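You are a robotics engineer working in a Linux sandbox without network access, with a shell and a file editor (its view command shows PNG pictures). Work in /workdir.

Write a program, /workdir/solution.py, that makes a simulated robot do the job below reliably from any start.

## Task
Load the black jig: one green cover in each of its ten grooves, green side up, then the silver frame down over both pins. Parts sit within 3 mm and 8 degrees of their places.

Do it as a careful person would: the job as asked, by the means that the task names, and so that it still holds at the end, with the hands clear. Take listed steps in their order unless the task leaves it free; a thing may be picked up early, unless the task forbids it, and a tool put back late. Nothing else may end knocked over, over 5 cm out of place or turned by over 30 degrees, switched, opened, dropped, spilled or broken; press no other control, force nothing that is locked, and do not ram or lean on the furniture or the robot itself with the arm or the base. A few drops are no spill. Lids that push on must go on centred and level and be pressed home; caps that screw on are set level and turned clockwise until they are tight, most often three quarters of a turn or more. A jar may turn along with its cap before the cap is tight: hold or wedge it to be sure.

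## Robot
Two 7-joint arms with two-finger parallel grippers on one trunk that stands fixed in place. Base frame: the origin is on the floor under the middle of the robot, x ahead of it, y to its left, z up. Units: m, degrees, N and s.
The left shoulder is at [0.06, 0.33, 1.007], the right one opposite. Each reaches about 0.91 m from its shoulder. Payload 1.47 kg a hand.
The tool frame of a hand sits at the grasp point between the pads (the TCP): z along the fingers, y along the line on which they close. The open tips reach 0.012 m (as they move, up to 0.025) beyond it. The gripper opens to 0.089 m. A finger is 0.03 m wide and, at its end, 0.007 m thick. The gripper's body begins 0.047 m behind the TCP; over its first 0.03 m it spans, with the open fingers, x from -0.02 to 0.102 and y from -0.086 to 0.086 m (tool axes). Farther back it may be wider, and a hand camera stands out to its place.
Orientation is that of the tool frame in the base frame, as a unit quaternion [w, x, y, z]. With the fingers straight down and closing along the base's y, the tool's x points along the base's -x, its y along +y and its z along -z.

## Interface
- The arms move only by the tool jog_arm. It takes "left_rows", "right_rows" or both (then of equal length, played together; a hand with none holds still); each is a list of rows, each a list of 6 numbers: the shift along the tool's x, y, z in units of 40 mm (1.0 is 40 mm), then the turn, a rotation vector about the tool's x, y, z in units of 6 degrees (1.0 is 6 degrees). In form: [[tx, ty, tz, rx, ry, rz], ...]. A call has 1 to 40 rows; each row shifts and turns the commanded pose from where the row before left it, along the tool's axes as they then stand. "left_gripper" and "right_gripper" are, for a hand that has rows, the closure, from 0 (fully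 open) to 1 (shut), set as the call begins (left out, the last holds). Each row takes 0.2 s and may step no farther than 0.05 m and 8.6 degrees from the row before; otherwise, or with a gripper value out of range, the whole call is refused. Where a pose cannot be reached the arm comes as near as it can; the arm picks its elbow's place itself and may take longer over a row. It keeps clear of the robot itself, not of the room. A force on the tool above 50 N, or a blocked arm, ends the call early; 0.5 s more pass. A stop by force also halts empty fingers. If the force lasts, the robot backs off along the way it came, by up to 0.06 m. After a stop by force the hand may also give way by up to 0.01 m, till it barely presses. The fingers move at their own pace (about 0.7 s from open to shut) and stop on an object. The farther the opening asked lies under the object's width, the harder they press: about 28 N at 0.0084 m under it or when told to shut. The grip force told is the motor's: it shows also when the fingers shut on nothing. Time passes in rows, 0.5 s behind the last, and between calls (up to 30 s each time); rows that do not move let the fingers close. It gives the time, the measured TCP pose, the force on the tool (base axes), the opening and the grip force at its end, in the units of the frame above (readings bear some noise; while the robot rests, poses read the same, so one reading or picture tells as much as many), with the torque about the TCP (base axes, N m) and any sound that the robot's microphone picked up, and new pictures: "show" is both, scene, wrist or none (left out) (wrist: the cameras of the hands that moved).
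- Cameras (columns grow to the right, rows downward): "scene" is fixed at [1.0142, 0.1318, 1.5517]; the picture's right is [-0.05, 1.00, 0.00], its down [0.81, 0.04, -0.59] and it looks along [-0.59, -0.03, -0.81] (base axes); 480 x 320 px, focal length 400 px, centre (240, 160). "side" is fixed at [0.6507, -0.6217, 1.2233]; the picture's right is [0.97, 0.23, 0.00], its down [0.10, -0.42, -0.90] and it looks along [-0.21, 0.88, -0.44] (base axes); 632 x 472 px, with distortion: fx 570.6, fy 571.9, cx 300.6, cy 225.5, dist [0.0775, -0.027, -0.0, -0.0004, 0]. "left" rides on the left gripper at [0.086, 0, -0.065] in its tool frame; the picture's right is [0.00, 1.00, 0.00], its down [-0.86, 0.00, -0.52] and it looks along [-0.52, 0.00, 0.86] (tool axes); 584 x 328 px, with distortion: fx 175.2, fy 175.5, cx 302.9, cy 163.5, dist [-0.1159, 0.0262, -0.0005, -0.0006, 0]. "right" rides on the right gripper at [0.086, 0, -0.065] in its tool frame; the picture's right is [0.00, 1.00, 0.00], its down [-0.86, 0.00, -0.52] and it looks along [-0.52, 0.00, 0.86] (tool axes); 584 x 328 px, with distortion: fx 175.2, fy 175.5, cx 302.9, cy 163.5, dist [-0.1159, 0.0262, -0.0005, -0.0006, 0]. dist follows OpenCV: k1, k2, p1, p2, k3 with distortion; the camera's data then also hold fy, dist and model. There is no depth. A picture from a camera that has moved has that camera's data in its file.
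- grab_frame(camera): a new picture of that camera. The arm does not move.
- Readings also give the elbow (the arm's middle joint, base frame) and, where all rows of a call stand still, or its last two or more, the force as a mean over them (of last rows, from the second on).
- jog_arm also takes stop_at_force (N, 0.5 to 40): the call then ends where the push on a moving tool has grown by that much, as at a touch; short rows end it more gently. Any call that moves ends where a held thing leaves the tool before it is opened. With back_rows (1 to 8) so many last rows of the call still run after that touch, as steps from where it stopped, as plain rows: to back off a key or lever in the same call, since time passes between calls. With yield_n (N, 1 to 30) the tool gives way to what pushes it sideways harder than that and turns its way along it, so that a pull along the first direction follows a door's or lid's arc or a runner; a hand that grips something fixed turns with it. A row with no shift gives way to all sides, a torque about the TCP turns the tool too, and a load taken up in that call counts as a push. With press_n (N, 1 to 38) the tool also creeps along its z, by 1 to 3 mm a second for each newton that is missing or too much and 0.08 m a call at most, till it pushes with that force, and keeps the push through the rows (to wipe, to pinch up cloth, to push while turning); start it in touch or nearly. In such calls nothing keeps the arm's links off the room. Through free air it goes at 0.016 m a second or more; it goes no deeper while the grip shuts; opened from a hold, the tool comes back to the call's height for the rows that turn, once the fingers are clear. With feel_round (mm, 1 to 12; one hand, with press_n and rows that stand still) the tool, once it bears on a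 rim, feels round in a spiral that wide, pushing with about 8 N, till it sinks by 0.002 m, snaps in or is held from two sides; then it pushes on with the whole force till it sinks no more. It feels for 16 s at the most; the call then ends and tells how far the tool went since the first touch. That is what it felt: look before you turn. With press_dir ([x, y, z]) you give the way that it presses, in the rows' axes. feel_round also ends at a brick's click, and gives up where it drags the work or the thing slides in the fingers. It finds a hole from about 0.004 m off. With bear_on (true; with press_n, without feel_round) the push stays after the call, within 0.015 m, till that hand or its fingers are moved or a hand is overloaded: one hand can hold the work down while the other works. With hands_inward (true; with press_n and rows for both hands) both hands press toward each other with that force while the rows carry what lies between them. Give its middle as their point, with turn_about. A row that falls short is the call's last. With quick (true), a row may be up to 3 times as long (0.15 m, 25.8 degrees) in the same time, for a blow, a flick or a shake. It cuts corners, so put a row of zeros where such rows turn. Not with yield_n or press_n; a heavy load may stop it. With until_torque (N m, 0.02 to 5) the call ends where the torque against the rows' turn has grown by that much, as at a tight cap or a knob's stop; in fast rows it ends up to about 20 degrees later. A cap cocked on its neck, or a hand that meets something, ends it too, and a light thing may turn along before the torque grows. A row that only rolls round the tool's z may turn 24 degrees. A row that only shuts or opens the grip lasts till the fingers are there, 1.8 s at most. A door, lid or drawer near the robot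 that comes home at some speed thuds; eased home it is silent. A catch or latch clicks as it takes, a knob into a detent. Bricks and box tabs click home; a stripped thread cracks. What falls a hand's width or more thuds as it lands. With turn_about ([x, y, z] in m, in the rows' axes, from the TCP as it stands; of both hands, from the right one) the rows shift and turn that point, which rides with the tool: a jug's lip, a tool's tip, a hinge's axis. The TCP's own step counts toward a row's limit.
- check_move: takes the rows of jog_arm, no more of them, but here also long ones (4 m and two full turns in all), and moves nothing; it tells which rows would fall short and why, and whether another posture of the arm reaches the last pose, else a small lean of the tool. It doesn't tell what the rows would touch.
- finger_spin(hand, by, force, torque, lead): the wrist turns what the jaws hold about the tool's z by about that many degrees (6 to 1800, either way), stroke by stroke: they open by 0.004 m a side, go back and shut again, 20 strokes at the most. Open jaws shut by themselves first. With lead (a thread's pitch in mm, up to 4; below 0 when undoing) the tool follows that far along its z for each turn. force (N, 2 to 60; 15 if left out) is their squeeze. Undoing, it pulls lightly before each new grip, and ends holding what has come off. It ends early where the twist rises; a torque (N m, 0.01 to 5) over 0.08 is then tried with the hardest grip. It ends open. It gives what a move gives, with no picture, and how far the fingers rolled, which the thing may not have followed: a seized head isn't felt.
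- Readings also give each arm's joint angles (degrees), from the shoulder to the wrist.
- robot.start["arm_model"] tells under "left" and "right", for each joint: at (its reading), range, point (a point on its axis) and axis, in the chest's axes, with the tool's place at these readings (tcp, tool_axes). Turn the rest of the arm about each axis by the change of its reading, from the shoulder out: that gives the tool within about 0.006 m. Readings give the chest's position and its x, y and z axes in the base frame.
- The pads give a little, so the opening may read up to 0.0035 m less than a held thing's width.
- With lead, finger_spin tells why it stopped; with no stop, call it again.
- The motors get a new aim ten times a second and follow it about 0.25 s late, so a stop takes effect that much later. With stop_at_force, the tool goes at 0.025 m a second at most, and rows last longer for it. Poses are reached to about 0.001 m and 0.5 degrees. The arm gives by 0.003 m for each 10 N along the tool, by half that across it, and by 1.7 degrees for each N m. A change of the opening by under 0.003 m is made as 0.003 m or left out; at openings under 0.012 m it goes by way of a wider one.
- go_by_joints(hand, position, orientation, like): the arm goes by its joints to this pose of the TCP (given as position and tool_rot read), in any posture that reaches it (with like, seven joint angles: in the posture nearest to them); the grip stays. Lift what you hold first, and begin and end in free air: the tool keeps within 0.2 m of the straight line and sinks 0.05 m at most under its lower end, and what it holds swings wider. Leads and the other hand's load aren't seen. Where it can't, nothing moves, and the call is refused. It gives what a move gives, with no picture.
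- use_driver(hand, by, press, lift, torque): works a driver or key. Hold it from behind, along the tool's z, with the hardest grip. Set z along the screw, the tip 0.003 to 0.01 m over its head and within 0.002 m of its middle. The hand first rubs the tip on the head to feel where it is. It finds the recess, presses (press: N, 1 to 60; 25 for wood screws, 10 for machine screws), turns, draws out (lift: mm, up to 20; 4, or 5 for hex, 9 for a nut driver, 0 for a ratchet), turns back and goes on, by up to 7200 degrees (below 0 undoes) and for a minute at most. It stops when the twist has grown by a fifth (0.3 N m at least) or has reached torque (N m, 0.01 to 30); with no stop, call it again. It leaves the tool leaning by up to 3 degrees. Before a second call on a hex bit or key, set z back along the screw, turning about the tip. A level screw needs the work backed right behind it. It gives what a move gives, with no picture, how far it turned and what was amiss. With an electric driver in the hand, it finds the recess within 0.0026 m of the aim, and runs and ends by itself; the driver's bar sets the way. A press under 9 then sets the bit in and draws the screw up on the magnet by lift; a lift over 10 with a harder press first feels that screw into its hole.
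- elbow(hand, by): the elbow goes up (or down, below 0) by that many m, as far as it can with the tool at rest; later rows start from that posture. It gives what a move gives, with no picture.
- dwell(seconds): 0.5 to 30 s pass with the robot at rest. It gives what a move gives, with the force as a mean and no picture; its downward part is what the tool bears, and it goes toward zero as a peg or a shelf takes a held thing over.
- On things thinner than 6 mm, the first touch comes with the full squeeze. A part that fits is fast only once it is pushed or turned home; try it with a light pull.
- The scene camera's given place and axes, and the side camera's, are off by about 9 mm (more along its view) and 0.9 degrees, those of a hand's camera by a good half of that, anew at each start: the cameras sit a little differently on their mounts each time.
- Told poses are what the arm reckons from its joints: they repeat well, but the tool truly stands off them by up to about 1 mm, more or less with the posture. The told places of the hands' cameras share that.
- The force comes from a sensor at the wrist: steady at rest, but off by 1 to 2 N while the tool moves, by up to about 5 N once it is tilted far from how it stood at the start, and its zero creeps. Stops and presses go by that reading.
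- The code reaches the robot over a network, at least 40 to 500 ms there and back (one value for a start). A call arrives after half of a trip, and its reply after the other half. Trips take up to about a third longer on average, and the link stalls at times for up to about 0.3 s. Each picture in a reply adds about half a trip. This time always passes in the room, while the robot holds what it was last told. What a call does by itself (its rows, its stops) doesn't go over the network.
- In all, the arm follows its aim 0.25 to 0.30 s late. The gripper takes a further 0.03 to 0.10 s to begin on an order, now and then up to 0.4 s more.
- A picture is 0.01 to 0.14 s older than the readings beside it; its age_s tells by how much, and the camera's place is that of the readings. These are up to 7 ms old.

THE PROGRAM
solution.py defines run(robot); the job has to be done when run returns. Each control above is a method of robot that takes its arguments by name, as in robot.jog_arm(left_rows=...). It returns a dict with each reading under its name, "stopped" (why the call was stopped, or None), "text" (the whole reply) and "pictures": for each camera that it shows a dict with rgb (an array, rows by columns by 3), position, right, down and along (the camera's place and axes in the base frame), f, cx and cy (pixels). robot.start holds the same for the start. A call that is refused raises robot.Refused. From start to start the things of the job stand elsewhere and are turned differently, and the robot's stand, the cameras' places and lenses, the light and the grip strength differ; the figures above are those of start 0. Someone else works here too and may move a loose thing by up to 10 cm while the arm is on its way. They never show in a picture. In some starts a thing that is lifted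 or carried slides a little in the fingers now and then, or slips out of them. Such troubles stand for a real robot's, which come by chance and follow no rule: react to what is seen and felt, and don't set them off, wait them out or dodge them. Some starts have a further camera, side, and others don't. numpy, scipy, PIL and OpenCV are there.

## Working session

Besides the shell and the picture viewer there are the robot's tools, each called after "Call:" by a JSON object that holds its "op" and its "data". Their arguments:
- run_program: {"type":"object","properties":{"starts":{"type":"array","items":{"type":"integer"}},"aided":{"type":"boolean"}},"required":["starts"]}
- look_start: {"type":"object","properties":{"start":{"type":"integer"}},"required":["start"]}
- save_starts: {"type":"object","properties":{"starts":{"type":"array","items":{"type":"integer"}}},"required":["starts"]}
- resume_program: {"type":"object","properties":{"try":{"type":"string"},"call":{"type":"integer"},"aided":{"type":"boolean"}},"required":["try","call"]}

Start 0 reads:
time_s: 0.0
left_position: [0.4673, 0.3276, 1.0211]
left_tool_rot: [0.001, 0.0, 1.0, 0.0]
left_ft_force: [0.0, 0.0, 0.0]
left_moment: [0.0, 0.0, 0.0]
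left_gripper_width: 0.0887
left_grasp_force: 0.2
left_joint angles: [72.4, -31.5, -58.8, 121.0, -27.2, 78.0, -156.2]
left_elbow: [0.064, 0.4669, 1.2709]
right_position: [0.3722, -0.1216, 1.0765]
right_tool_rot: [-0.001, 0.001, 1.0, 0.0]
right_ft_force: [0.0, 0.0, 0.0]
right_moment: [0.0, 0.0, 0.0]
right_gripper_width: 0.0887
right_grasp_force: 0.0
right_joint angles: [61.4, -22.0, -22.5, 118.8, -8.3, 81.8, -138.3]
right_elbow: [0.0469, -0.3959, 1.2971]
chest position: [-0.0, 0.0, 1.0072]
chest axes: [[1.0, -0.0002, 0.0], [0.0002, 1.0, 0.0], [0.0, 0.0, 1.0]]
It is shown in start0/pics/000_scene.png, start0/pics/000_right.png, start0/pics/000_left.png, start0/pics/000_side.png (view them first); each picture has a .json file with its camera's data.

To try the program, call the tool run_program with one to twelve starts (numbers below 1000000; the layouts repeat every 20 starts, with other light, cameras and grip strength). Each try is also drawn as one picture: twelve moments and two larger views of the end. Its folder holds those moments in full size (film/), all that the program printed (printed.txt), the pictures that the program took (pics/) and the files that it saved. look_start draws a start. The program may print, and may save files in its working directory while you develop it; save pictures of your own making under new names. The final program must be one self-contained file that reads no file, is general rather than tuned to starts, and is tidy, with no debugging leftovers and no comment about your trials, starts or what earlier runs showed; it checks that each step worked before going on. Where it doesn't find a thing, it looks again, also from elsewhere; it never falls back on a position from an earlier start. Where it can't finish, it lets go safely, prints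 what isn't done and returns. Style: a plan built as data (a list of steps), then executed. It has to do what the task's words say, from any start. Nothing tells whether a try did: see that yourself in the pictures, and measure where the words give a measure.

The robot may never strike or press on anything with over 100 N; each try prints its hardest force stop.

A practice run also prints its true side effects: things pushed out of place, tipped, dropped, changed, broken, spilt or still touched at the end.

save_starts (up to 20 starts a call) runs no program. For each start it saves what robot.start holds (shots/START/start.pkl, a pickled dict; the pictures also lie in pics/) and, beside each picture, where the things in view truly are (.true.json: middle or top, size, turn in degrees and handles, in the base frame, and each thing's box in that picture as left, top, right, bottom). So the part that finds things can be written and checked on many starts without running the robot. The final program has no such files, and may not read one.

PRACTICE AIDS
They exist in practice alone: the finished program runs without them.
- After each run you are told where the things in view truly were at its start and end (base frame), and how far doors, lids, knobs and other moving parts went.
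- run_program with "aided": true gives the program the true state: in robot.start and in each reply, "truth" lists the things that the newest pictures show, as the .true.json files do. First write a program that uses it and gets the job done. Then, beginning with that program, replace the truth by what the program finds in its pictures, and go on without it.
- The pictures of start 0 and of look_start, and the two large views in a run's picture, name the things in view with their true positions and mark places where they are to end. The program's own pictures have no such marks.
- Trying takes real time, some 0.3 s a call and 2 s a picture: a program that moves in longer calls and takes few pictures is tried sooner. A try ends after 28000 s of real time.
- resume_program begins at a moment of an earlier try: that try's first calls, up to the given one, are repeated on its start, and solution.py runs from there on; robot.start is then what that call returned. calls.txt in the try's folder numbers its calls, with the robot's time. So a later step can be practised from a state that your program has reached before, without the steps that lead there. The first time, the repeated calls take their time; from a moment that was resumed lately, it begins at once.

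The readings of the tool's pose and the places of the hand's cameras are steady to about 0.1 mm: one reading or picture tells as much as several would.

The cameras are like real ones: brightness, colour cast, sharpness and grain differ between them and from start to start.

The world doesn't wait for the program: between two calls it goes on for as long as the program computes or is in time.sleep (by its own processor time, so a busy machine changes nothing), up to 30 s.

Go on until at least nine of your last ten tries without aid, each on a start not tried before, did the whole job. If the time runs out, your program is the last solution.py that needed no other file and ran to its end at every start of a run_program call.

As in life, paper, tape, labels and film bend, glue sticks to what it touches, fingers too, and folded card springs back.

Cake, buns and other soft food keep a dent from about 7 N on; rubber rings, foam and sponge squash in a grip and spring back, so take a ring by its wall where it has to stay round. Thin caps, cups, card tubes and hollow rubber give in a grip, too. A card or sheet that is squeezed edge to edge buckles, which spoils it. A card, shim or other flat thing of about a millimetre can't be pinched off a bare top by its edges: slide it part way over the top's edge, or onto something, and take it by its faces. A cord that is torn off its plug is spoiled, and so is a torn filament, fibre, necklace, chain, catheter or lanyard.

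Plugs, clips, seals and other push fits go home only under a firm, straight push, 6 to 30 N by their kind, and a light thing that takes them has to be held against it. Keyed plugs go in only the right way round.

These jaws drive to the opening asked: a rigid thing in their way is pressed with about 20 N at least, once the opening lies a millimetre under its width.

```bash
cd /workdir; ls -laR . | head -50; cat start0/pics/*.json; nproc; free -g; python3 -c "import cv2, scipy, numpy; print(cv2.__version__, scipy.__version__, numpy.__version__)"
```

```text
.:
total 16
drwxr-xr-x  4 agent agent 4096 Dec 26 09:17 .
drwxr-xr-x 22 root  root  4096 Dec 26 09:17 ..
drwxr-xr-x  2 agent agent 4096 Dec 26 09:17 pics
drwxr-xr-x  3 agent agent 4096 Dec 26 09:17 start0

./pics:
total 8
drwxr-xr-x 2 agent agent 4096 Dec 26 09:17 .
drwxr-xr-x 4 agent agent 4096 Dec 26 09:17 ..

./start0:
total 12
drwxr-xr-x 3 agent agent 4096 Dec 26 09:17 .
drwxr-xr-x 4 agent agent 4096 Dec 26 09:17 ..
drwxr-xr-x 2 agent agent 4096 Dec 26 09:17 pics

./start0/pics:
total 1244
drwxr-xr-x 2 agent agent   4096 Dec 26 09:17 .
drwxr-xr-x 3 agent agent   4096 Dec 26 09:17 ..
-rw-r--r-- 1 agent agent    275 Jan  1  1970 000_left.json
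-rw-r--r-- 1 agent agent 304368 Jan  1  1970 000_left.png
-rw-r--r-- 1 agent agent    276 Jan  1  1970 000_right.json
-rw-r--r-- 1 agent agent 280139 Jan  1  1970 000_right.png
-rw-r--r-- 1 agent agent    198 Jan  1  1970 000_scene.json
-rw-r--r-- 1 agent agent 226812 Jan  1  1970 000_scene.png
-rw-r--r-- 1 agent agent    273 Jan  1  1970 000_side.json
-rw-r--r-- 1 agent agent 426974 Jan  1  1970 000_side.png
{"position": [0.381, 0.3283, 1.0843], "right": [0.0009, 1.0, -0.0006], "down": [0.8556, -0.0005, 0.5177], "along": [0.5177, -0.0009, -0.8556], "f": 175.2, "cx": 302.9, "cy": 163.5, "fy": 175.5, "dist": [-0.1159, 0.0262, -0.0005, -0.0006, 0], "model": "radial", "age_s": 0.04}{"position": [0.2876, -0.1215, 1.1422], "right": [0.0014, 1.0, -0.0003], "down": [0.8568, -0.001, 0.5156], "along": [0.5156, -0.001, -0.8568], "f": 175.2, "cx": 302.9, "cy": 163.5, "fy": 175.5, "dist": [-0.1159, 0.0262, -0.0005, -0.0006, 0], "model": "radial", "age_s": 0.025}{"position": [1.0142, 0.1318, 1.5517], "right": [-0.0516, 0.9987, 0.0], "down": [0.8077, 0.0417, -0.5881], "along": [-0.5873, -0.0303, -0.8088], "f": 400.5, "cx": 240.0, "cy": 160.0, "age_s": 0.123}{"position": [0.6507, -0.6217, 1.2233], "right": [0.9722, 0.2341, 0.0], "down": [0.102, -0.4237, -0.9001], "along": [-0.2107, 0.8751, -0.4358], "f": 570.6, "cx": 300.6, "cy": 225.5, "fy": 571.9, "dist": [0.0775, -0.027, -0.0, -0.0004, 0], "model": "radial", "age_s": 0.104}2
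               total        used        free      shared  buff/cache   available
Mem:               3           0           3           0           0           3
Swap:              0           0           0
4.12.0 1.16.1 2.3.5
```

View /workdir/start0/pics/000_scene.png

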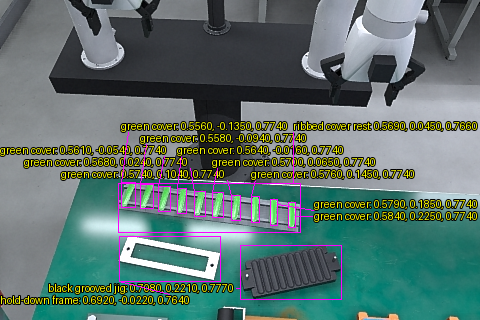

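View /workdir/start0/pics/000_right.png

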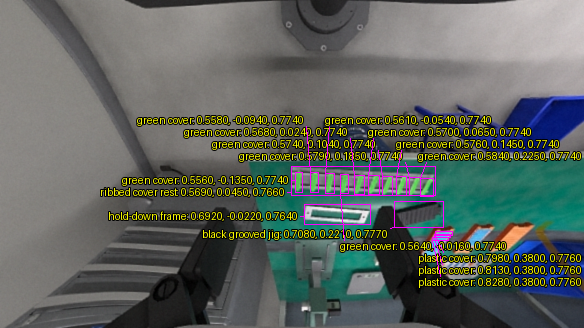

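View /workdir/start0/pics/000_left.png

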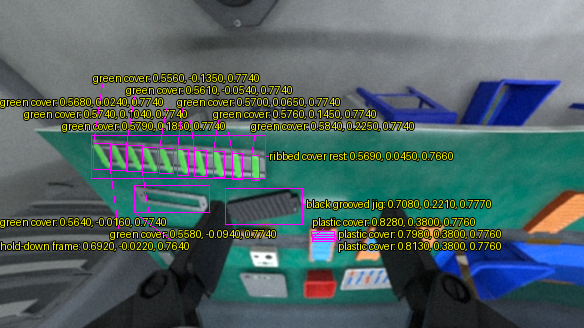

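View /workdir/start0/pics/000_side.png

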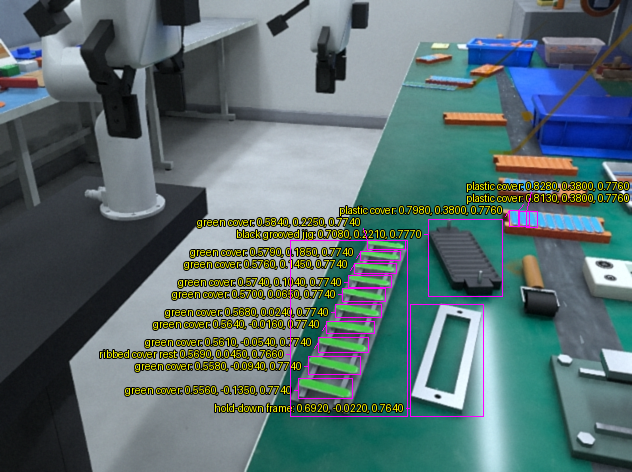

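Call:
{"op": "save_starts", "data": {"starts": [0,1,2,3,4,5,6,7,8,9,10,11,12,13,14,15,16,17,18,19]}}

```text
shots/0: start.pkl, pics/000_scene.true.json, pics/000_right.true.json, pics/000_left.true.json, pics/000_side.true.json
shots/1: start.pkl, pics/000_scene.true.json, pics/000_right.true.json, pics/000_left.true.json, pics/000_side.true.json
shots/2: start.pkl, pics/000_scene.true.json, pics/000_right.true.json, pics/000_left.true.json, pics/000_side.true.json
shots/3: start.pkl, pics/000_scene.true.json, pics/000_right.true.json, pics/000_left.true.json, pics/000_side.true.json
shots/4: start.pkl, pics/000_scene.true.json, pics/000_right.true.json, pics/000_left.true.json, pics/000_side.true.json
shots/5: start.pkl, pics/000_scene.true.json, pics/000_right.true.json, pics/000_left.true.json, pics/000_side.true.json
shots/6: start.pkl, pics/000_scene.true.json, pics/000_right.true.json, pics/000_left.true.json, pics/000_side.true.json
shots/7: start.pkl, pics/000_scene.true.json, pics/000_right.true.json, pics/000_left.true.json, pics/000_side.true.json
shots/8: start.pkl, pics/000_scene.true.json, pics/000_right.true.json, pics/000_left.true.json, pics/000_side.true.json
shots/9: start.pkl, pics/000_scene.true.json, pics/000_right.true.json, pics/000_left.true.json, pics/000_side.true.json
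shots/10: start.pkl, pics/000_scene.true.json, pics/000_right.true.json, pics/000_left.true.json, pics/000_side.true.json
shots/11: start.pkl, pics/000_scene.true.json, pics/000_right.true.json, pics/000_left.true.json, pics/000_side.true.json
shots/12: start.pkl, pics/000_scene.true.json, pics/000_right.true.json, pics/000_left.true.json, pics/000_side.true.json
shots/13: start.pkl, pics/000_scene.true.json, pics/000_right.true.json, pics/000_left.true.json, pics/000_side.true.json
shots/14: start.pkl, pics/000_scene.true.json, pics/000_right.true.json, pics/000_left.true.json, pics/000_side.true.json
shots/15: start.pkl, pics/000_scene.true.json, pics/000_right.true.json, pics/000_left.true.json, pics/000_side.true.json
shots/16: start.pkl, pics/000_scene.true.json, pics/000_right.true.json, pics/000_left.true.json, pics/000_side.true.json
shots/17: start.pkl, pics/000_scene.true.json, pics/000_right.true.json, pics/000_left.true.json, pics/000_side.true.json
shots/18: start.pkl, pics/000_scene.true.json, pics/000_right.true.json, pics/000_left.true.json, pics/000_side.true.json
shots/19: start.pkl, pics/000_scene.true.json, pics/000_right.true.json, pics/000_left.true.json, pics/000_side.true.json
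```

```bash
cd /workdir; ls -la shots/0 shots/0/pics; cat shots/0/pics/000_scene.true.json; echo; cat shots/0/pics/000_side.true.json | head -c 6000; python3 -c "
import pickle
d=pickle.load(open('shots/0/start.pkl','rb'))
for k,v in d.items():
    if k=='pictures':
        for c,p in v.items(): print(c,{a:(b if a!='rgb' else b.shape) for a,b in p.items()})
    else: print(k, repr(v))
"
```

```text
shots/0:
total 2464
drwxr-xr-x  3 agent agent    4096 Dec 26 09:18 .
drwxr-xr-x 22 agent agent    4096 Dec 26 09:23 ..
drwxr-xr-x  2 agent agent    4096 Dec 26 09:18 pics
-rw-r--r--  1 agent agent 2510410 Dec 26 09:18 start.pkl

shots/0/pics:
total 1224
drwxr-xr-x 2 agent agent   4096 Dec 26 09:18 .
drwxr-xr-x 3 agent agent   4096 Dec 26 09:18 ..
-rw-r--r-- 1 agent agent    275 Jan  1  1970 000_left.json
-rw-r--r-- 1 agent agent 301552 Jan  1  1970 000_left.png
-rw-r--r-- 1 agent agent   2802 Jan  1  1970 000_left.true.json
-rw-r--r-- 1 agent agent    276 Jan  1  1970 000_right.json
-rw-r--r-- 1 agent agent 271026 Jan  1  1970 000_right.png
-rw-r--r-- 1 agent agent   2804 Jan  1  1970 000_right.true.json
-rw-r--r-- 1 agent agent    198 Jan  1  1970 000_scene.json
-rw-r--r-- 1 agent agent 212313 Jan  1  1970 000_scene.png
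-rw-r--r-- 1 agent agent   2717 Jan  1  1970 000_scene.true.json
-rw-r--r-- 1 agent agent    273 Jan  1  1970 000_side.json
-rw-r--r-- 1 agent agent 420128 Jan  1  1970 000_side.png
-rw-r--r-- 1 agent agent   2804 Jan  1  1970 000_side.true.json
{"time_s": 0.0, "things": [{"name": "black grooved jig", "centre": [0.708, 0.221, 0.777], "size": [0.196, 0.072, 0.035], "yaw": -75.0, "tilt": 0, "foot_top_z": [0.76, 0.795], "box": [240, 245, 341, 299]}, {"name": "green cover", "centre": [0.584, 0.225, 0.774], "size": [0.062, 0.013, 0.005], "yaw": -4.0, "tilt": 0, "foot_top_z": [0.772, 0.777], "box": [288, 202, 295, 227]}, {"name": "green cover", "centre": [0.579, 0.185, 0.774], "size": [0.062, 0.013, 0.005], "yaw": -2.0, "tilt": 0, "foot_top_z": [0.772, 0.777], "box": [270, 199, 277, 225]}, {"name": "green cover", "centre": [0.576, 0.145, 0.774], "size": [0.062, 0.013, 0.005], "yaw": -2.0, "tilt": 0, "foot_top_z": [0.772, 0.777], "box": [251, 196, 259, 222]}, {"name": "green cover", "centre": [0.574, 0.104, 0.774], "size": [0.062, 0.013, 0.005], "yaw": -5.0, "tilt": 0, "foot_top_z": [0.772, 0.777], "box": [231, 195, 240, 220]}, {"name": "green cover", "centre": [0.57, 0.065, 0.774], "size": [0.062, 0.013, 0.005], "yaw": -7.0, "tilt": 0, "foot_top_z": [0.772, 0.777], "box": [212, 192, 223, 217]}, {"name": "green cover", "centre": [0.568, 0.024, 0.774], "size": [0.062, 0.013, 0.005], "yaw": -5.0, "tilt": 0, "foot_top_z": [0.772, 0.777], "box": [194, 191, 205, 216]}, {"name": "green cover", "centre": [0.564, -0.016, 0.774], "size": [0.062, 0.013, 0.005], "yaw": -2.0, "tilt": 0, "foot_top_z": [0.772, 0.777], "box": [177, 188, 186, 213]}, {"name": "green cover", "centre": [0.561, -0.054, 0.774], "size": [0.062, 0.013, 0.005], "yaw": -5.0, "tilt": 0, "foot_top_z": [0.772, 0.777], "box":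 [158, 186, 170, 211]}, {"name": "green cover", "centre": [0.558, -0.094, 0.774], "size": [0.062, 0.013, 0.005], "yaw": -6.0, "tilt": 0, "foot_top_z": [0.772, 0.777], "box": [140, 184, 153, 208]}, {"name": "green cover", "centre": [0.556, -0.135, 0.774], "size": [0.062, 0.013, 0.005], "yaw": -7.0, "tilt": 0, "foot_top_z": [0.772, 0.777], "box": [121, 182, 135, 207]}, {"name": "hold-down frame", "centre": [0.692, -0.022, 0.764], "size": [0.196, 0.056, 0.008], "yaw": 82.0, "tilt": 0, "foot_top_z": [0.76, 0.768], "box": [119, 236, 220, 281]}, {"name": "ribbed cover rest", "centre": [0.569, 0.045, 0.766], "size": [0.396, 0.068, 0.012], "yaw": -95.0, "tilt": 0, "foot_top_z": [0.76, 0.772], "box": [118, 183, 300, 232]}, {"name": "plastic cover", "centre": [0.798, 0.38, 0.776], "size": [0.062, 0.013, 0.005], "yaw": -90.0, "tilt": 0, "foot_top_z": [0.773, 0.778]}, {"name": "plastic cover", "centre": [0.813, 0.38, 0.776], "size": [0.062, 0.013, 0.005], "yaw": -90.0, "tilt": 0, "foot_top_z": [0.773, 0.778]}, {"name": "plastic cover", "centre": [0.828, 0.38, 0.776], "size": [0.062, 0.013, 0.005], "yaw": -90.0, "tilt": 0, "foot_top_z": [0.773, 0.778]}]}
{"time_s": 0.0, "things": [{"name": "black grooved jig", "centre": [0.708, 0.221, 0.777], "size": [0.196, 0.072, 0.035], "yaw": -75.0, "tilt": 0, "foot_top_z": [0.76, 0.795], "box": [428, 219, 502, 296]}, {"name": "green cover", "centre": [0.584, 0.225, 0.774], "size": [0.062, 0.013, 0.005], "yaw": -4.0, "tilt": 0, "foot_top_z": [0.772, 0.777], "box": [367, 240, 405, 249]}, {"name": "green cover", "centre": [0.579, 0.185, 0.774], "size": [0.062, 0.013, 0.005], "yaw": -2.0, "tilt": 0, "foot_top_z": [0.772, 0.777], "box": [360, 251, 400, 260]}, {"name": "green cover", "centre": [0.576, 0.145, 0.774], "size": [0.062, 0.013, 0.005], "yaw":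 -2.0, "tilt": 0, "foot_top_z": [0.772, 0.777], "box": [354, 263, 396, 273]}, {"name": "green cover", "centre": [0.574, 0.104, 0.774], "size": [0.062, 0.013, 0.005], "yaw": -5.0, "tilt": 0, "foot_top_z": [0.772, 0.777], "box": [348, 275, 391, 287]}, {"name": "green cover", "centre": [0.57, 0.065, 0.774], "size": [0.062, 0.013, 0.005], "yaw": -7.0, "tilt": 0, "foot_top_z": [0.772, 0.777], "box": [342, 288, 385, 301]}, {"name": "green cover", "centre": [0.568, 0.024, 0.774], "size": [0.062, 0.013, 0.005], "yaw": -5.0, "tilt": 0, "foot_top_z": [0.772, 0.777], "box": [335, 304, 381, 317]}, {"name": "green cover", "centre": [0.564, -0.016, 0.774], "size": [0.062, 0.013, 0.005], "yaw": -2.0, "tilt": 0, "foot_top_z": [0.772, 0.777], "box": [326, 321, 374, 333]}, {"name": "green cover", "centre": [0.561, -0.054, 0.774], "size": [0.062, 0.013, 0.005], "yaw": -5.0, "tilt": 0, "foot_top_z": [0.772, 0.777], "box": [318, 337, 368, 352]}, {"name": "green cover", "centre": [0.558, -0.094, 0.774], "size": [0.062, 0.013, 0.005], "yaw": -6.0, "tilt": 0, "foot_top_z": [0.772, 0.777], "box": [308, 356, 360, 374]}, {"name": "green cover", "centre": [0.556, -0.135, 0.774], "size": [0.062, 0.013, 0.005], "yaw": -7.0, "tilt": 0, "foot_top_z": [0.772, 0.777], "box": [298, 378, 352, 398]}, {"name": "hold-down frame", "centre": [0.692, -0.022, 0.764], "size": [0.196, 0.056, 0.008], "yaw": 82.0, "tilt": 0, "foot_top_z": [0.76, 0.768], "box": [410, 304, 483, 416]}, {"name": "ribbed cover rest", "centre": [0.569, 0.045, 0.766], "size": [0.396, 0.068, 0.012], "yaw": -95.0, "tilt": 0, "foot_top_z": [0.76, 0.772], "box": [290, 240, 407, 416]}, {"name": "plastic cover", "centre": [0.798, 0.38, 0.776], "size": [0.062, 0.013, 0.005], "yaw": -90.0, "tilt": 0, "foot_top_z": [0.773, 0.778], "box": [509, 210,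 519, 226]}, {"name": "plastic cover", "centre": [0.813, 0.38, 0.776], "size": [0.062, 0.013, 0.005], "yaw": -90.0, "tilt": 0, "foot_top_z": [0.773, 0.778], "box": [518, 211, 529, 226]}, {"name": "plastic cover", "centre": [0.828, 0.38, 0.776], "size": [0.062, 0.013, 0.005], "yaw": -90.0, "tilt": 0, "foot_top_z": [0.773, 0.778], "box": [526, 211, 537, 227]}]}stopped None
text 'time_s: 0.0\nleft_position: [0.4673, 0.3276, 1.0211]\nleft_tool_rot: [0.001, 0.0, 1.0, 0.0]\nleft_ft_force: [0.0, 0.0, 0.0]\nleft_moment: [0.0, 0.0, 0.0]\nleft_gripper_width: 0.0887\nleft_grasp_force: 0.2\nleft_joint angles: [72.4, -31.5, -58.8, 121.0, -27.2, 78.0, -156.2]\nleft_elbow: [0.064, 0.4669, 1.2709]\nright_position: [0.3722, -0.1216, 1.0765]\nright_tool_rot: [-0.001, 0.001, 1.0, 0.0]\nright_ft_force: [0.0, 0.0, 0.0]\nright_moment: [0.0, 0.0, 0.0]\nright_gripper_width: 0.0887\nright_grasp_force: 0.0\nright_joint angles: [61.4, -22.0, -22.5, 118.8, -8.3, 81.8, -138.3]\nright_elbow: [0.0469, -0.3959, 1.2971]\nchest position: [-0.0, 0.0, 1.0072]\nchest axes: [[1.0, -0.0002, 0.0], [0.0002, 1.0, 0.0], [0.0, 0.0, 1.0]]'
time_s 0.0
left_position [0.4673, 0.3276, 1.0211]
left_tool_rot [0.001, 0.0, 1.0, 0.0]
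left_ft_force [0.0, 0.0, 0.0]
left_moment [0.0, 0.0, 0.0]
left_gripper_width 0.0887
left_grasp_force 0.2
left_joint angles [72.4, -31.5, -58.8, 121.0, -27.2, 78.0, -156.2]
left_elbow [0.064, 0.4669, 1.2709]
right_position [0.3722, -0.1216, 1.0765]
right_tool_rot [-0.001, 0.001, 1.0, 0.0]
right_ft_force [0.0, 0.0, 0.0]
right_moment [0.0, 0.0, 0.0]
right_gripper_width 0.0887
right_grasp_force 0.0
right_joint angles [61.4, -22.0, -22.5, 118.8, -8.3, 81.8, -138.3]
right_elbow [0.0469, -0.3959, 1.2971]
chest position [-0.0, 0.0, 1.0072]
chest axes [[1.0, -0.0002, 0.0], [0.0002, 1.0, 0.0], [0.0, 0.0, 1.0]]
scene {'position': array([1.0142, 0.1318, 1.5517]), 'right': array([-0.0516,  0.9987,  0.    ]), 'down': array([ 0.8077,  0.0417, -0.5881]), 'along': array([-0.5873, -0.0303, -0.8088]), 'f': 400.5, 'cx': 240.0, 'cy': 160.0, 'age_s': 0.123, 'rgb': (320, 480, 3)}
right {'position': array([ 0.2876, -0.1215,  1.1422]), 'right': array([ 1.4e-03,  1.0e+00, -3.0e-04]), 'down': array([ 0.8568, -0.001 ,  0.5156]), 'along': array([ 0.5156, -0.001 , -0.8568]), 'f': 175.2, 'cx': 302.9, 'cy': 163.5, 'fy': 175.5, 'dist': array([-0.1159,  0.0262, -0.0005, -0.0006,  0.    ]), 'model': 'radial', 'age_s': 0.025, 'rgb': (328, 584, 3)}
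left {'position': array([0.381 , 0.3283, 1.0843]), 'right': array([ 9.e-04,  1.e+00, -6.e-04]), 'down': array([ 8.556e-01, -5.000e-04,  5.177e-01]), 'along': array([ 0.5177, -0.0009, -0.8556]), 'f': 175.2, 'cx': 302.9, 'cy': 163.5, 'fy': 175.5, 'dist': array([-0.1159,  0.0262, -0.0005, -0.0006,  0.    ]), 'model': 'radial', 'age_s': 0.04, 'rgb': (328, 584, 3)}
side {'position': array([ 0.6507, -0.6217,  1.2233]), 'right': array([0.9722, 0.2341, 0.    ]), 'down': array([ 0.102 , -0.4237, -0.9001]), 'along': array([-0.2107,  0.8751, -0.4358]), 'f': 570.6, 'cx': 300.6, 'cy': 225.5, 'fy': 571.9, 'dist': array([ 0.0775, -0.027 , -0.    , -0.0004,  0.    ]), 'model': 'radial', 'age_s': 0.104, 'rgb': (472, 632, 3)}
arm_model {'left': {'at': [72.39, -31.48, -58.79, 121.0, -27.2, 77.98, -156.18], 'range': [[-175.0, 175.0], [-116.0, 118.0], [-175.0, 175.0], [-3.0, 181.0], [-175.0, 175.0], [-95.0, 178.0], [-175.0, 175.0]], 'point': [[0.06, 0.33, 0.0], [0.06, 0.33, 0.0], [0.0137, 0.4759, 0.2499], [0.0635, 0.4673, 0.2641], [0.3974, 0.3584, 0.2606], [0.3974, 0.3584, 0.2606], [0.467, 0.3277, 0.1637]], 'axis': [[0.0, 0.0, -1.0], [0.9531, 0.3026, 0.0], [0.158, -0.4978, -0.8528], [0.2732, 0.852, -0.4467], [-0.8948, 0.3956, 0.2072], [0.4045, 0.9146, 0.0006], [-0.0013, -0.0001, 1.0]], 'slides': [False, False, False, False, False, False, False], 'tcp': [0.4672, 0.3277, 0.0139], 'tool_axes': [[-1.0, 0.0006, -0.0013], [0.0006, 1.0, 0.0001], [0.0013, 0.0001, -1.0]]}, 'right': {'at': [61.45, -21.97, -22.47, 118.8, -8.26, 81.77, -138.27], 'range': [[-175.0, 175.0], [-116.0, 118.0], [-175.0, 175.0], [-3.0, 181.0], [-175.0, 175.0], [-95.0, 178.0], [-175.0, 175.0]], 'point': [[0.06, -0.33, 0.0], [0.06, -0.33, 0.0], [0.0076, -0.4263, 0.2717], [0.0467, -0.3964, 0.2899], [0.3156, -0.1721, 0.3165], [0.3156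, -0.1721, 0.3165], [0.3723, -0.1216, 0.2194]], 'axis': [[0.0, 0.0, 1.0], [-0.8784, 0.4779, 0.0], [-0.1788, -0.3286, 0.9274], [-0.6422, 0.753, 0.143], [0.7393, 0.6578, -0.1439], [-0.6647, 0.7472, 0.0009], [-0.0012, 0.0002, -1.0]], 'slides': [False, False, False, False, False, False, False], 'tcp': [0.3721, -0.1215, 0.0696], 'tool_axes': [[-1.0, 0.0013, 0.0012], [0.0013, 1.0, 0.0002], [-0.0012, 0.0002, -1.0]]}}
```

```bash
cd /workdir; cat > summ.py <<'E'
import json,glob,pickle,numpy as np
for s in range(20):
    d=pickle.load(open(f'shots/{s}/start.pkl','rb'))
    t=json.load(open(f'shots/{s}/pics/000_scene.true.json'))['things']
    print(s, list(d['pictures']), d['left_position'], d['right_position'], d['chest position'], 'scene',d['pictures']['scene']['position'],d['pictures']['scene']['f'], d['pictures']['left']['f'], d['pictures']['left']['rgb'].shape)
    g=[x for x in t if x['name']=='green cover']
    for x in t:
        if x['name'] not in('green cover','plastic cover'): print('   ',x['name'],x['centre'],x['size'],x['yaw'],x['tilt'],x['foot_top_z'])
    print('    covers',len(g),g[0]['size'],[(x['yaw'],x['tilt']) for x in g], g[0]['centre'],g[-1]['centre'])
E
python3 summ.py
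python3 -c "
from PIL import Image
W=Image.new('RGB',(480*4,320*5))
for s in range(20): W.paste(Image.open(f'shots/{s}/pics/000_scene.png'),((s%4)*480,(s//4)*320))
W.save('pics/all_scene.png')
"
```

```text
0 ['scene', 'right', 'left', 'side'] [0.4673, 0.3276, 1.0211] [0.3722, -0.1216, 1.0765] [-0.0, 0.0, 1.0072] scene [1.0142 0.1318 1.5517] 400.5 175.2 (328, 584, 3)
    black grooved jig [0.708, 0.221, 0.777] [0.196, 0.072, 0.035] -75.0 0 [0.76, 0.795]
    hold-down frame [0.692, -0.022, 0.764] [0.196, 0.056, 0.008] 82.0 0 [0.76, 0.768]
    ribbed cover rest [0.569, 0.045, 0.766] [0.396, 0.068, 0.012] -95.0 0 [0.76, 0.772]
    covers 10 [0.062, 0.013, 0.005] [(-4.0, 0), (-2.0, 0), (-2.0, 0), (-5.0, 0), (-7.0, 0), (-5.0, 0), (-2.0, 0), (-5.0, 0), (-6.0, 0), (-7.0, 0)] [0.584, 0.225, 0.774] [0.556, -0.135, 0.774]
1 ['scene', 'right', 'left', 'side'] [0.4128, 0.2104, 1.0652] [0.4408, -0.1411, 1.045] [-0.0001, -0.0, 1.0071] scene [0.6884 0.7135 1.3478] 439.6 175.2 (328, 584, 3)
    black grooved jig [0.62, 0.224, 0.777] [0.196, 0.072, 0.035] 177.0 0 [0.76, 0.795]
    hold-down frame [0.722, -0.165, 0.764] [0.196, 0.056, 0.008] -63.0 0 [0.76, 0.768]
    ribbed cover rest [0.579, -0.041, 0.766] [0.396, 0.068, 0.012] -94.0 0 [0.76, 0.772]
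    covers 10 [0.062, 0.013, 0.005] [(-3.0, 0), (-1.0, 0), (-1.0, 0), (-3.0, 0), (-6.0, 0), (-3.0, 0), (-1.0, 0), (-4.0, 0), (-5.0, 0), (-6.0, 0)] [0.59, 0.139, 0.774] [0.569, -0.222, 0.774]
2 ['scene', 'right', 'left', 'side'] [0.3556, 0.164, 1.1078] [0.4344, -0.1614, 1.0622] [0.0001, -0.0001, 1.0068] scene [0.6364 0.4775 1.5451] 439.6 175.2 (328, 584, 3)
    black grooved jig [0.65, 0.08, 0.777] [0.196, 0.072, 0.035] -90.0 0 [0.76, 0.795]
    hold-down frame [0.674, -0.18, 0.764] [0.196, 0.056, 0.008] -60.0 0 [0.76, 0.768]
    ribbed cover rest [0.525, -0.01, 0.766] [0.396, 0.068, 0.012] -85.0 0 [0.76, 0.772]Traceback (most recent call last):
  File "/workdir/summ.py", line 8, in <module>
    if x['name'] not in('green cover','plastic cover'): print('   ',x['name'],x['centre'],x['size'],x['yaw'],x['tilt'],x['foot_top_z'])
                                                                                          ~^^^^^^^^
KeyError: 'size'
```

View /workdir/pics/all_scene.png

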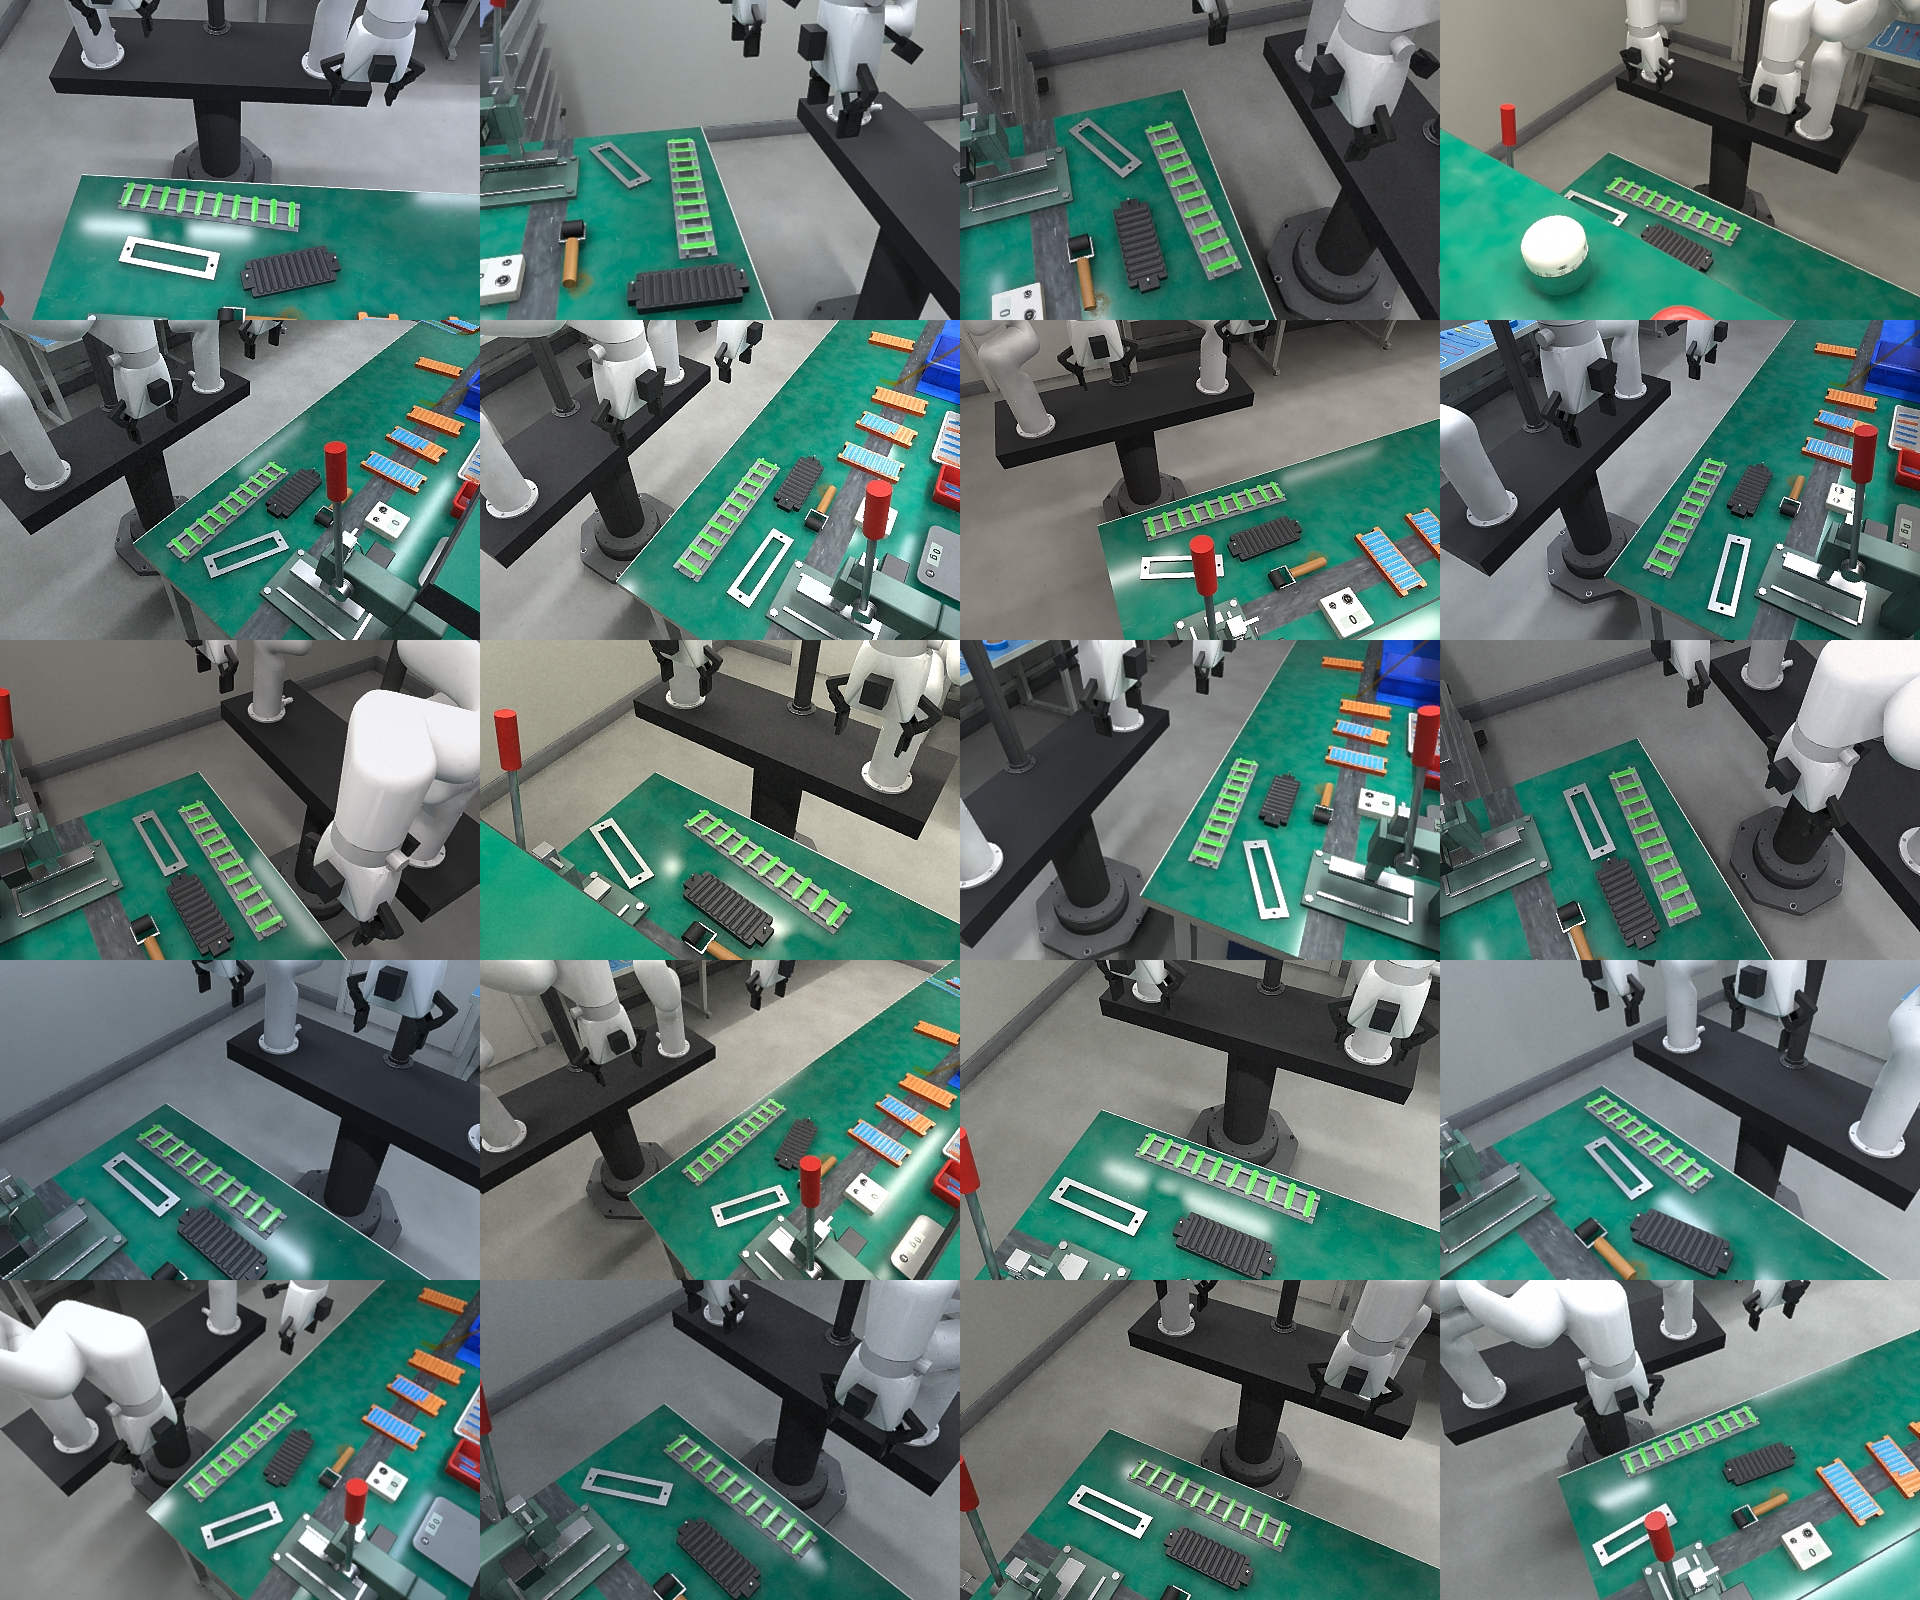

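```bash
cd /workdir; cat > summ.py <<'E'
import json,glob,pickle,numpy as np
for s in range(20):
    d=pickle.load(open(f'shots/{s}/start.pkl','rb'))
    al={}
    for c in d['pictures']:
        t=json.load(open(f'shots/{s}/pics/000_{c}.true.json'))['things']
        for x in t:
            al[(x['name'],tuple(x.get('centre',x.get('top',[0]))))]=x
    t=list(al.values())
    print(s, len(d['pictures']), d['left_position'], d['right_position'], d['pictures']['left']['f'],d['pictures']['right']['f'])
    g=[x for x in t if x['name']=='green cover']
    for x in t:
        if x['name'] in('black grooved jig','hold-down frame','ribbed cover rest'): print('   ',x['name'],x['centre'],x['size'],x['yaw'],x['foot_top_z'])
        elif s in (2,5) and 'cover' not in x['name']: print('      ',{k:v for k,v in x.items() if k!='box'})
    print('    covers',len(g),g[0]['size'],[int(x['yaw']) for x in g], max(x['tilt'] for x in g))
E
python3 summ.py
```

```text
0 4 [0.4673, 0.3276, 1.0211] [0.3722, -0.1216, 1.0765] 175.2 175.2
    black grooved jig [0.708, 0.221, 0.777] [0.196, 0.072, 0.035] -75.0 [0.76, 0.795]
    hold-down frame [0.692, -0.022, 0.764] [0.196, 0.056, 0.008] 82.0 [0.76, 0.768]
    ribbed cover rest [0.569, 0.045, 0.766] [0.396, 0.068, 0.012] -95.0 [0.76, 0.772]
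    covers 10 [0.062, 0.013, 0.005] [-4, -2, -2, -5, -7, -5, -2, -5, -6, -7] 0
1 4 [0.4128, 0.2104, 1.0652] [0.4408, -0.1411, 1.045] 175.2 175.2
    black grooved jig [0.62, 0.224, 0.777] [0.196, 0.072, 0.035] 177.0 [0.76, 0.795]
    hold-down frame [0.722, -0.165, 0.764] [0.196, 0.056, 0.008] -63.0 [0.76, 0.768]
    ribbed cover rest [0.579, -0.041, 0.766] [0.396, 0.068, 0.012] -94.0 [0.76, 0.772]
    covers 10 [0.062, 0.013, 0.005] [-3, -1, -1, -3, -6, -3, -1, -4, -5, -6] 0
2 4 [0.3556, 0.164, 1.1078] [0.4344, -0.1614, 1.0622] 175.2 175.2
    black grooved jig [0.65, 0.08, 0.777] [0.196, 0.072, 0.035] -90.0 [0.76, 0.795]
    hold-down frame [0.674, -0.18, 0.764] [0.196, 0.056, 0.008] -60.0 [0.76, 0.768]
    ribbed cover rest [0.525, -0.01, 0.766] [0.396, 0.068, 0.012] -85.0 [0.76, 0.772]
       {'name': 'press lever', 'centre': [0.859, -0.17, 1.078], 'handles': [[0.835, -0.17, 1.167]], 'moves': 'turns', 'axis': [0.0, -1.0, 0.0], 'pivot': [0.9, -0.17, 0.925], 'now': -0.0, 'shut_open': [0.0, 80.0]}
    covers 10 [0.062, 0.013, 0.005] [5, 7, 7, 5, 3, 5, 8, 5, 3, 3] 0
3 4 [0.4997, 0.3295, 1.0428] [0.4579, -0.0668, 1.0007] 175.2 175.2
    black grooved jig [0.75, 0.23, 0.777] [0.196, 0.072, 0.035] -90.0 [0.76, 0.795]
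    hold-down frame [0.766, -0.036, 0.764] [0.196, 0.056, 0.008] 95.0 [0.76, 0.768]
    ribbed cover rest [0.649, 0.14, 0.766] [0.396, 0.068, 0.012] -86.0 [0.76, 0.772]
    covers 10 [0.062, 0.013, 0.005] [5, 7, 7, 4, 2, 4, 7, 4, 3, 2] 0
4 4 [0.4142, 0.2069, 1.0563] [0.4318, -0.1671, 1.0251] 175.2 175.2
    black grooved jig [0.65, 0.08, 0.777] [0.196, 0.072, 0.035] -90.0 [0.76, 0.795]
    hold-down frame [0.676, -0.148, 0.764] [0.196, 0.056, 0.008] -115.0 [0.76, 0.768]
    ribbed cover rest [0.555, -0.064, 0.766] [0.396, 0.068, 0.012] -91.0 [0.76, 0.772]
    covers 10 [0.062, 0.013, 0.005] [-1, 1, 1, -1, -3, -1, 2, -1, -3, -3] 0
5 4 [0.4355, 0.1573, 1.0029] [0.4269, -0.179, 1.0662] 175.2 175.2
    black grooved jig [0.678, 0.104, 0.777] [0.196, 0.072, 0.035] -91.0 [0.76, 0.795]
    hold-down frame [0.703, -0.158, 0.764] [0.196, 0.056, 0.008] 86.0 [0.76, 0.768]
    ribbed cover rest [0.573, -0.07, 0.766] [0.396, 0.068, 0.012] -91.0 [0.76, 0.772]
       {'name': 'hand roller', 'centre': [0.76, 0.062, 0.772], 'size': [0.135, 0.046, 0.024], 'yaw': -90.0, 'tilt': 0, 'foot_top_z': [0.76, 0.785]}
    covers 10 [0.062, 0.013, 0.005] [-1, 1, 2, -1, -3, -1, 2, -1, -3, -3] 0
6 4 [0.3739, 0.2729, 1.072] [0.3815, -0.0889, 1.0708] 175.2 175.2
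    black grooved jig [0.75, 0.18, 0.777] [0.196, 0.072, 0.035] -90.0 [0.76, 0.795]
    hold-down frame [0.745, -0.042, 0.764] [0.196, 0.056, 0.008] -110.0 [0.76, 0.768]
    ribbed cover rest [0.621, 0.1, 0.766] [0.396, 0.068, 0.012] -92.0 [0.76, 0.772]
    covers 10 [0.062, 0.013, 0.005] [-2, 0, 0, -2, -5, -2, 0, -3, -4, -5] 0
7 4 [0.4316, 0.1675, 1.0081] [0.4243, -0.2697, 1.1081] 175.2 175.2
    black grooved jig [0.65, 0.03, 0.777] [0.196, 0.072, 0.035] -90.0 [0.76, 0.795]
    hold-down frame [0.696, -0.224, 0.764] [0.196, 0.056, 0.008] -80.0 [0.76, 0.768]
    ribbed cover rest [0.537, -0.106, 0.766] [0.396, 0.068, 0.012] -86.0 [0.76, 0.772]
    covers 10 [0.062, 0.013, 0.005] [5, 7, 7, 4, 2, 4, 7, 4, 2, 2] 0
8 4 [0.4814, 0.4546, 1.0254] [0.3846, -0.0748, 1.0908] 175.2 175.2
    black grooved jig [0.6, 0.23, 0.777] [0.196, 0.072, 0.035] -90.0 [0.76, 0.795]
    hold-down frame [0.597, 0.016, 0.764] [0.196, 0.056, 0.008] -90.0 [0.76, 0.768]
    covers 10 [0.062, 0.013, 0.005] [-1, 1, 1, -2, -4, -2, 1, -2, -3, -4] 0
9 4 [0.4106, 0.3369, 1.0945] [0.389, -0.0496, 1.0512] 175.2 175.2
    black grooved jig [0.627, 0.216, 0.777] [0.196, 0.072, 0.035] -95.0 [0.76, 0.795]
    hold-down frame [0.643, -0.049, 0.764] [0.196, 0.056, 0.008] 71.0 [0.76, 0.768]
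    ribbed cover rest [0.5, 0.215, 0.766] [0.396, 0.068, 0.012] -98.0 [0.76, 0.772]
    covers 10 [0.062, 0.013, 0.005] [-7, -5, -5, -8, -10, -8, -5, -8, -9, -10] 0
10 4 [0.4167, 0.202, 1.0199] [0.3717, -0.1229, 1.0887] 175.2 175.2
    black grooved jig [0.65, 0.13, 0.777] [0.196, 0.072, 0.035] -90.0 [0.76, 0.795]
    hold-down frame [0.675, -0.118, 0.764] [0.196, 0.056, 0.008] -62.0 [0.76, 0.768]
    ribbed cover rest [0.531, 0.057, 0.766] [0.396, 0.068, 0.012] -87.0 [0.76, 0.772]
    covers 10 [0.062, 0.013, 0.005] [3, 5, 5, 3, 1, 3, 6, 3, 1, 1] 0
11 4 [0.418, 0.1978, 1.0267] [0.4487, -0.115, 1.0341] 175.2 175.2
    black grooved jig [0.7, 0.13, 0.777] [0.196, 0.072, 0.035] -90.0 [0.76, 0.795]
    hold-down frame [0.702, -0.084, 0.764] [0.196, 0.056, 0.008] -91.0 [0.76, 0.768]
    ribbed cover rest [0.597, 0.021, 0.766] [0.396, 0.068, 0.012] -95.0 [0.76, 0.772]
    covers 10 [0.062, 0.013, 0.005] [-4, -2, -2, -4, -7, -4, -2, -5, -6, -7] 0
12 4 [0.3757, 0.1113, 1.1029] [0.3861, -0.2552, 1.0584] 175.2 175.2
    black grooved jig [0.7, 0.03, 0.777] [0.196, 0.072, 0.035] -90.0 [0.76, 0.795]
    hold-down frame [0.71, -0.2, 0.764] [0.196, 0.056, 0.008] -90.0 [0.76, 0.768]
    ribbed cover rest [0.602, -0.113, 0.766] [0.396, 0.068, 0.012] -90.0 [0.76, 0.772]
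    covers 10 [0.062, 0.013, 0.005] [1, 3, 3, 0, -2, 0, 3, 0, -1, -2] 0
13 4 [0.4557, 0.3918, 1.0945] [0.3897, -0.0367, 1.0517] 175.2 175.2
    black grooved jig [0.702, 0.3, 0.777] [0.196, 0.072, 0.035] 106.0 [0.76, 0.795]
    hold-down frame [0.744, 0.057, 0.764] [0.196, 0.056, 0.008] -114.0 [0.76, 0.768]
    ribbed cover rest [0.567, 0.188, 0.766] [0.396, 0.068, 0.012] -87.0 [0.76, 0.772]
    covers 10 [0.062, 0.013, 0.005] [3, 5, 5, 3, 0, 3, 5, 3, 1, 0] 0
14 4 [0.4355, 0.3097, 1.0499] [0.5228, -0.0792, 1.0948] 175.2 175.2
    black grooved jig [0.75, 0.18, 0.777] [0.196, 0.072, 0.035] -90.0 [0.76, 0.795]
    hold-down frame [0.773, -0.082, 0.764] [0.196, 0.056, 0.008] -90.0 [0.76, 0.768]
    ribbed cover rest [0.603, 0.124, 0.766] [0.396, 0.068, 0.012] -90.0 [0.76, 0.772]
    covers 10 [0.062, 0.013, 0.005] [0, 2, 3, 0, -2, 0, 3, 0, -2, -2] 0
15 4 [0.3621, 0.1486, 1.085] [0.4389, -0.1457, 1.052] 175.2 175.2
    black grooved jig [0.603, 0.191, 0.777] [0.196, 0.072, 0.035] 108.0 [0.76, 0.795]
    hold-down frame [0.566, -0.04, 0.764] [0.196, 0.056, 0.008] -96.0 [0.76, 0.768]
    ribbed cover rest [0.466, -0.066, 0.766] [0.396, 0.068, 0.012] -91.0 [0.76, 0.772]
    covers 10 [0.062, 0.013, 0.005] [-1, 1, 1, -1, -4, -1, 1, -1, -3, -4] 0
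16 4 [0.4779, 0.1315, 1.0406] [0.4385, -0.2903, 1.0251] 175.2 175.2
    black grooved jig [0.589, 0.001, 0.777] [0.196, 0.072, 0.035] -84.0 [0.76, 0.795]
    hold-down frame [0.61, -0.231, 0.764] [0.196, 0.056, 0.008] 61.0 [0.76, 0.768]
    ribbed cover rest [0.473, -0.055, 0.766] [0.396, 0.068, 0.012] -95.0 [0.76, 0.772]
    covers 10 [0.062, 0.013, 0.005] [-4, -2, -2, -4, -7, -4, -2, -5, -6, -7] 0
17 4 [0.4231, 0.3258, 1.0491] [0.3897, -0.038, 1.0604] 175.2 175.2
    black grooved jig [0.65, 0.23, 0.777] [0.196, 0.072, 0.035] -90.0 [0.76, 0.795]
    hold-down frame [0.674, -0.027, 0.764] [0.196, 0.056, 0.008] -58.0 [0.76, 0.768]
    ribbed cover rest [0.516, 0.151, 0.766] [0.396, 0.068, 0.012] -89.0 [0.76, 0.772]
    covers 10 [0.062, 0.013, 0.005] [2, 4, 4, 1, -1, 1, 4, 1, 0, -1] 0
18 4 [0.4336, 0.2674, 1.0075] [0.3715, -0.1225, 1.0889] 175.2 175.2
    black grooved jig [0.75, 0.13, 0.777] [0.196, 0.072, 0.035] -90.0 [0.76, 0.795]
    hold-down frame [0.754, -0.118, 0.764] [0.196, 0.056, 0.008] -89.0 [0.76, 0.768]
    ribbed cover rest [0.633, 0.067, 0.766] [0.396, 0.068, 0.012] -91.0 [0.76, 0.772]
    covers 10 [0.062, 0.013, 0.005] [0, 2, 2, -1, -3, -1, 2, -1, -2, -3] 0
19 4 [0.4307, 0.3956, 1.0295] [0.5433, -0.0201, 1.0269] 175.2 175.2
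    black grooved jig [0.651, 0.276, 0.777] [0.196, 0.072, 0.035] -95.0 [0.76, 0.795]
    hold-down frame [0.679, -0.085, 0.764] [0.196, 0.056, 0.008] -85.0 [0.76, 0.768]
    ribbed cover rest [0.505, 0.153, 0.766] [0.396, 0.068, 0.012] -91.0 [0.76, 0.772]
    covers 10 [0.062, 0.013, 0.005] [0, 2, 2, -1, -3, -1, 2, -1, -2, -3] 0
```

Call:
{"op": "look_start", "data": {"start": 1}}

```text
time_s: 0.0
left_position: [0.4128, 0.2104, 1.0652]
left_tool_rot: [0.0, 0.0, 1.0, 0.0]
left_ft_force: [0.0, 0.0, 0.0]
left_moment: [0.0, 0.0, 0.0]
left_gripper_width: 0.0889
left_grasp_force: 0.0
left_joint angles: [37.5, -21.6, -15.4, 121.4, -5.7, 79.6, -155.8]
left_elbow: [0.0199, 0.3782, 1.298]
right_position: [0.4408, -0.1411, 1.045]
right_tool_rot: [0.0, 0.0, 1.0, 0.0]
right_ft_force: [0.0, 0.0, 0.0]
right_moment: [0.0, 0.0, 0.0]
right_gripper_width: 0.0889
right_grasp_force: 0.1
right_joint angles: [83.4, -17.5, -49.8, 115.1, -13.6, 76.7, -142.0]
right_elbow: [0.0928, -0.3902, 1.2969]
chest position: [-0.0001, -0.0, 1.0071]
chest axes: [[1.0, -0.0002, 0.0], [0.0002, 1.0, 0.0], [0.0, 0.0, 1.0]]
pictures: runs/002_start1/pics/000_scene.png, runs/002_start1/pics/000_right.png, runs/002_start1/pics/000_left.png, runs/002_start1/pics/000_side.png
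```

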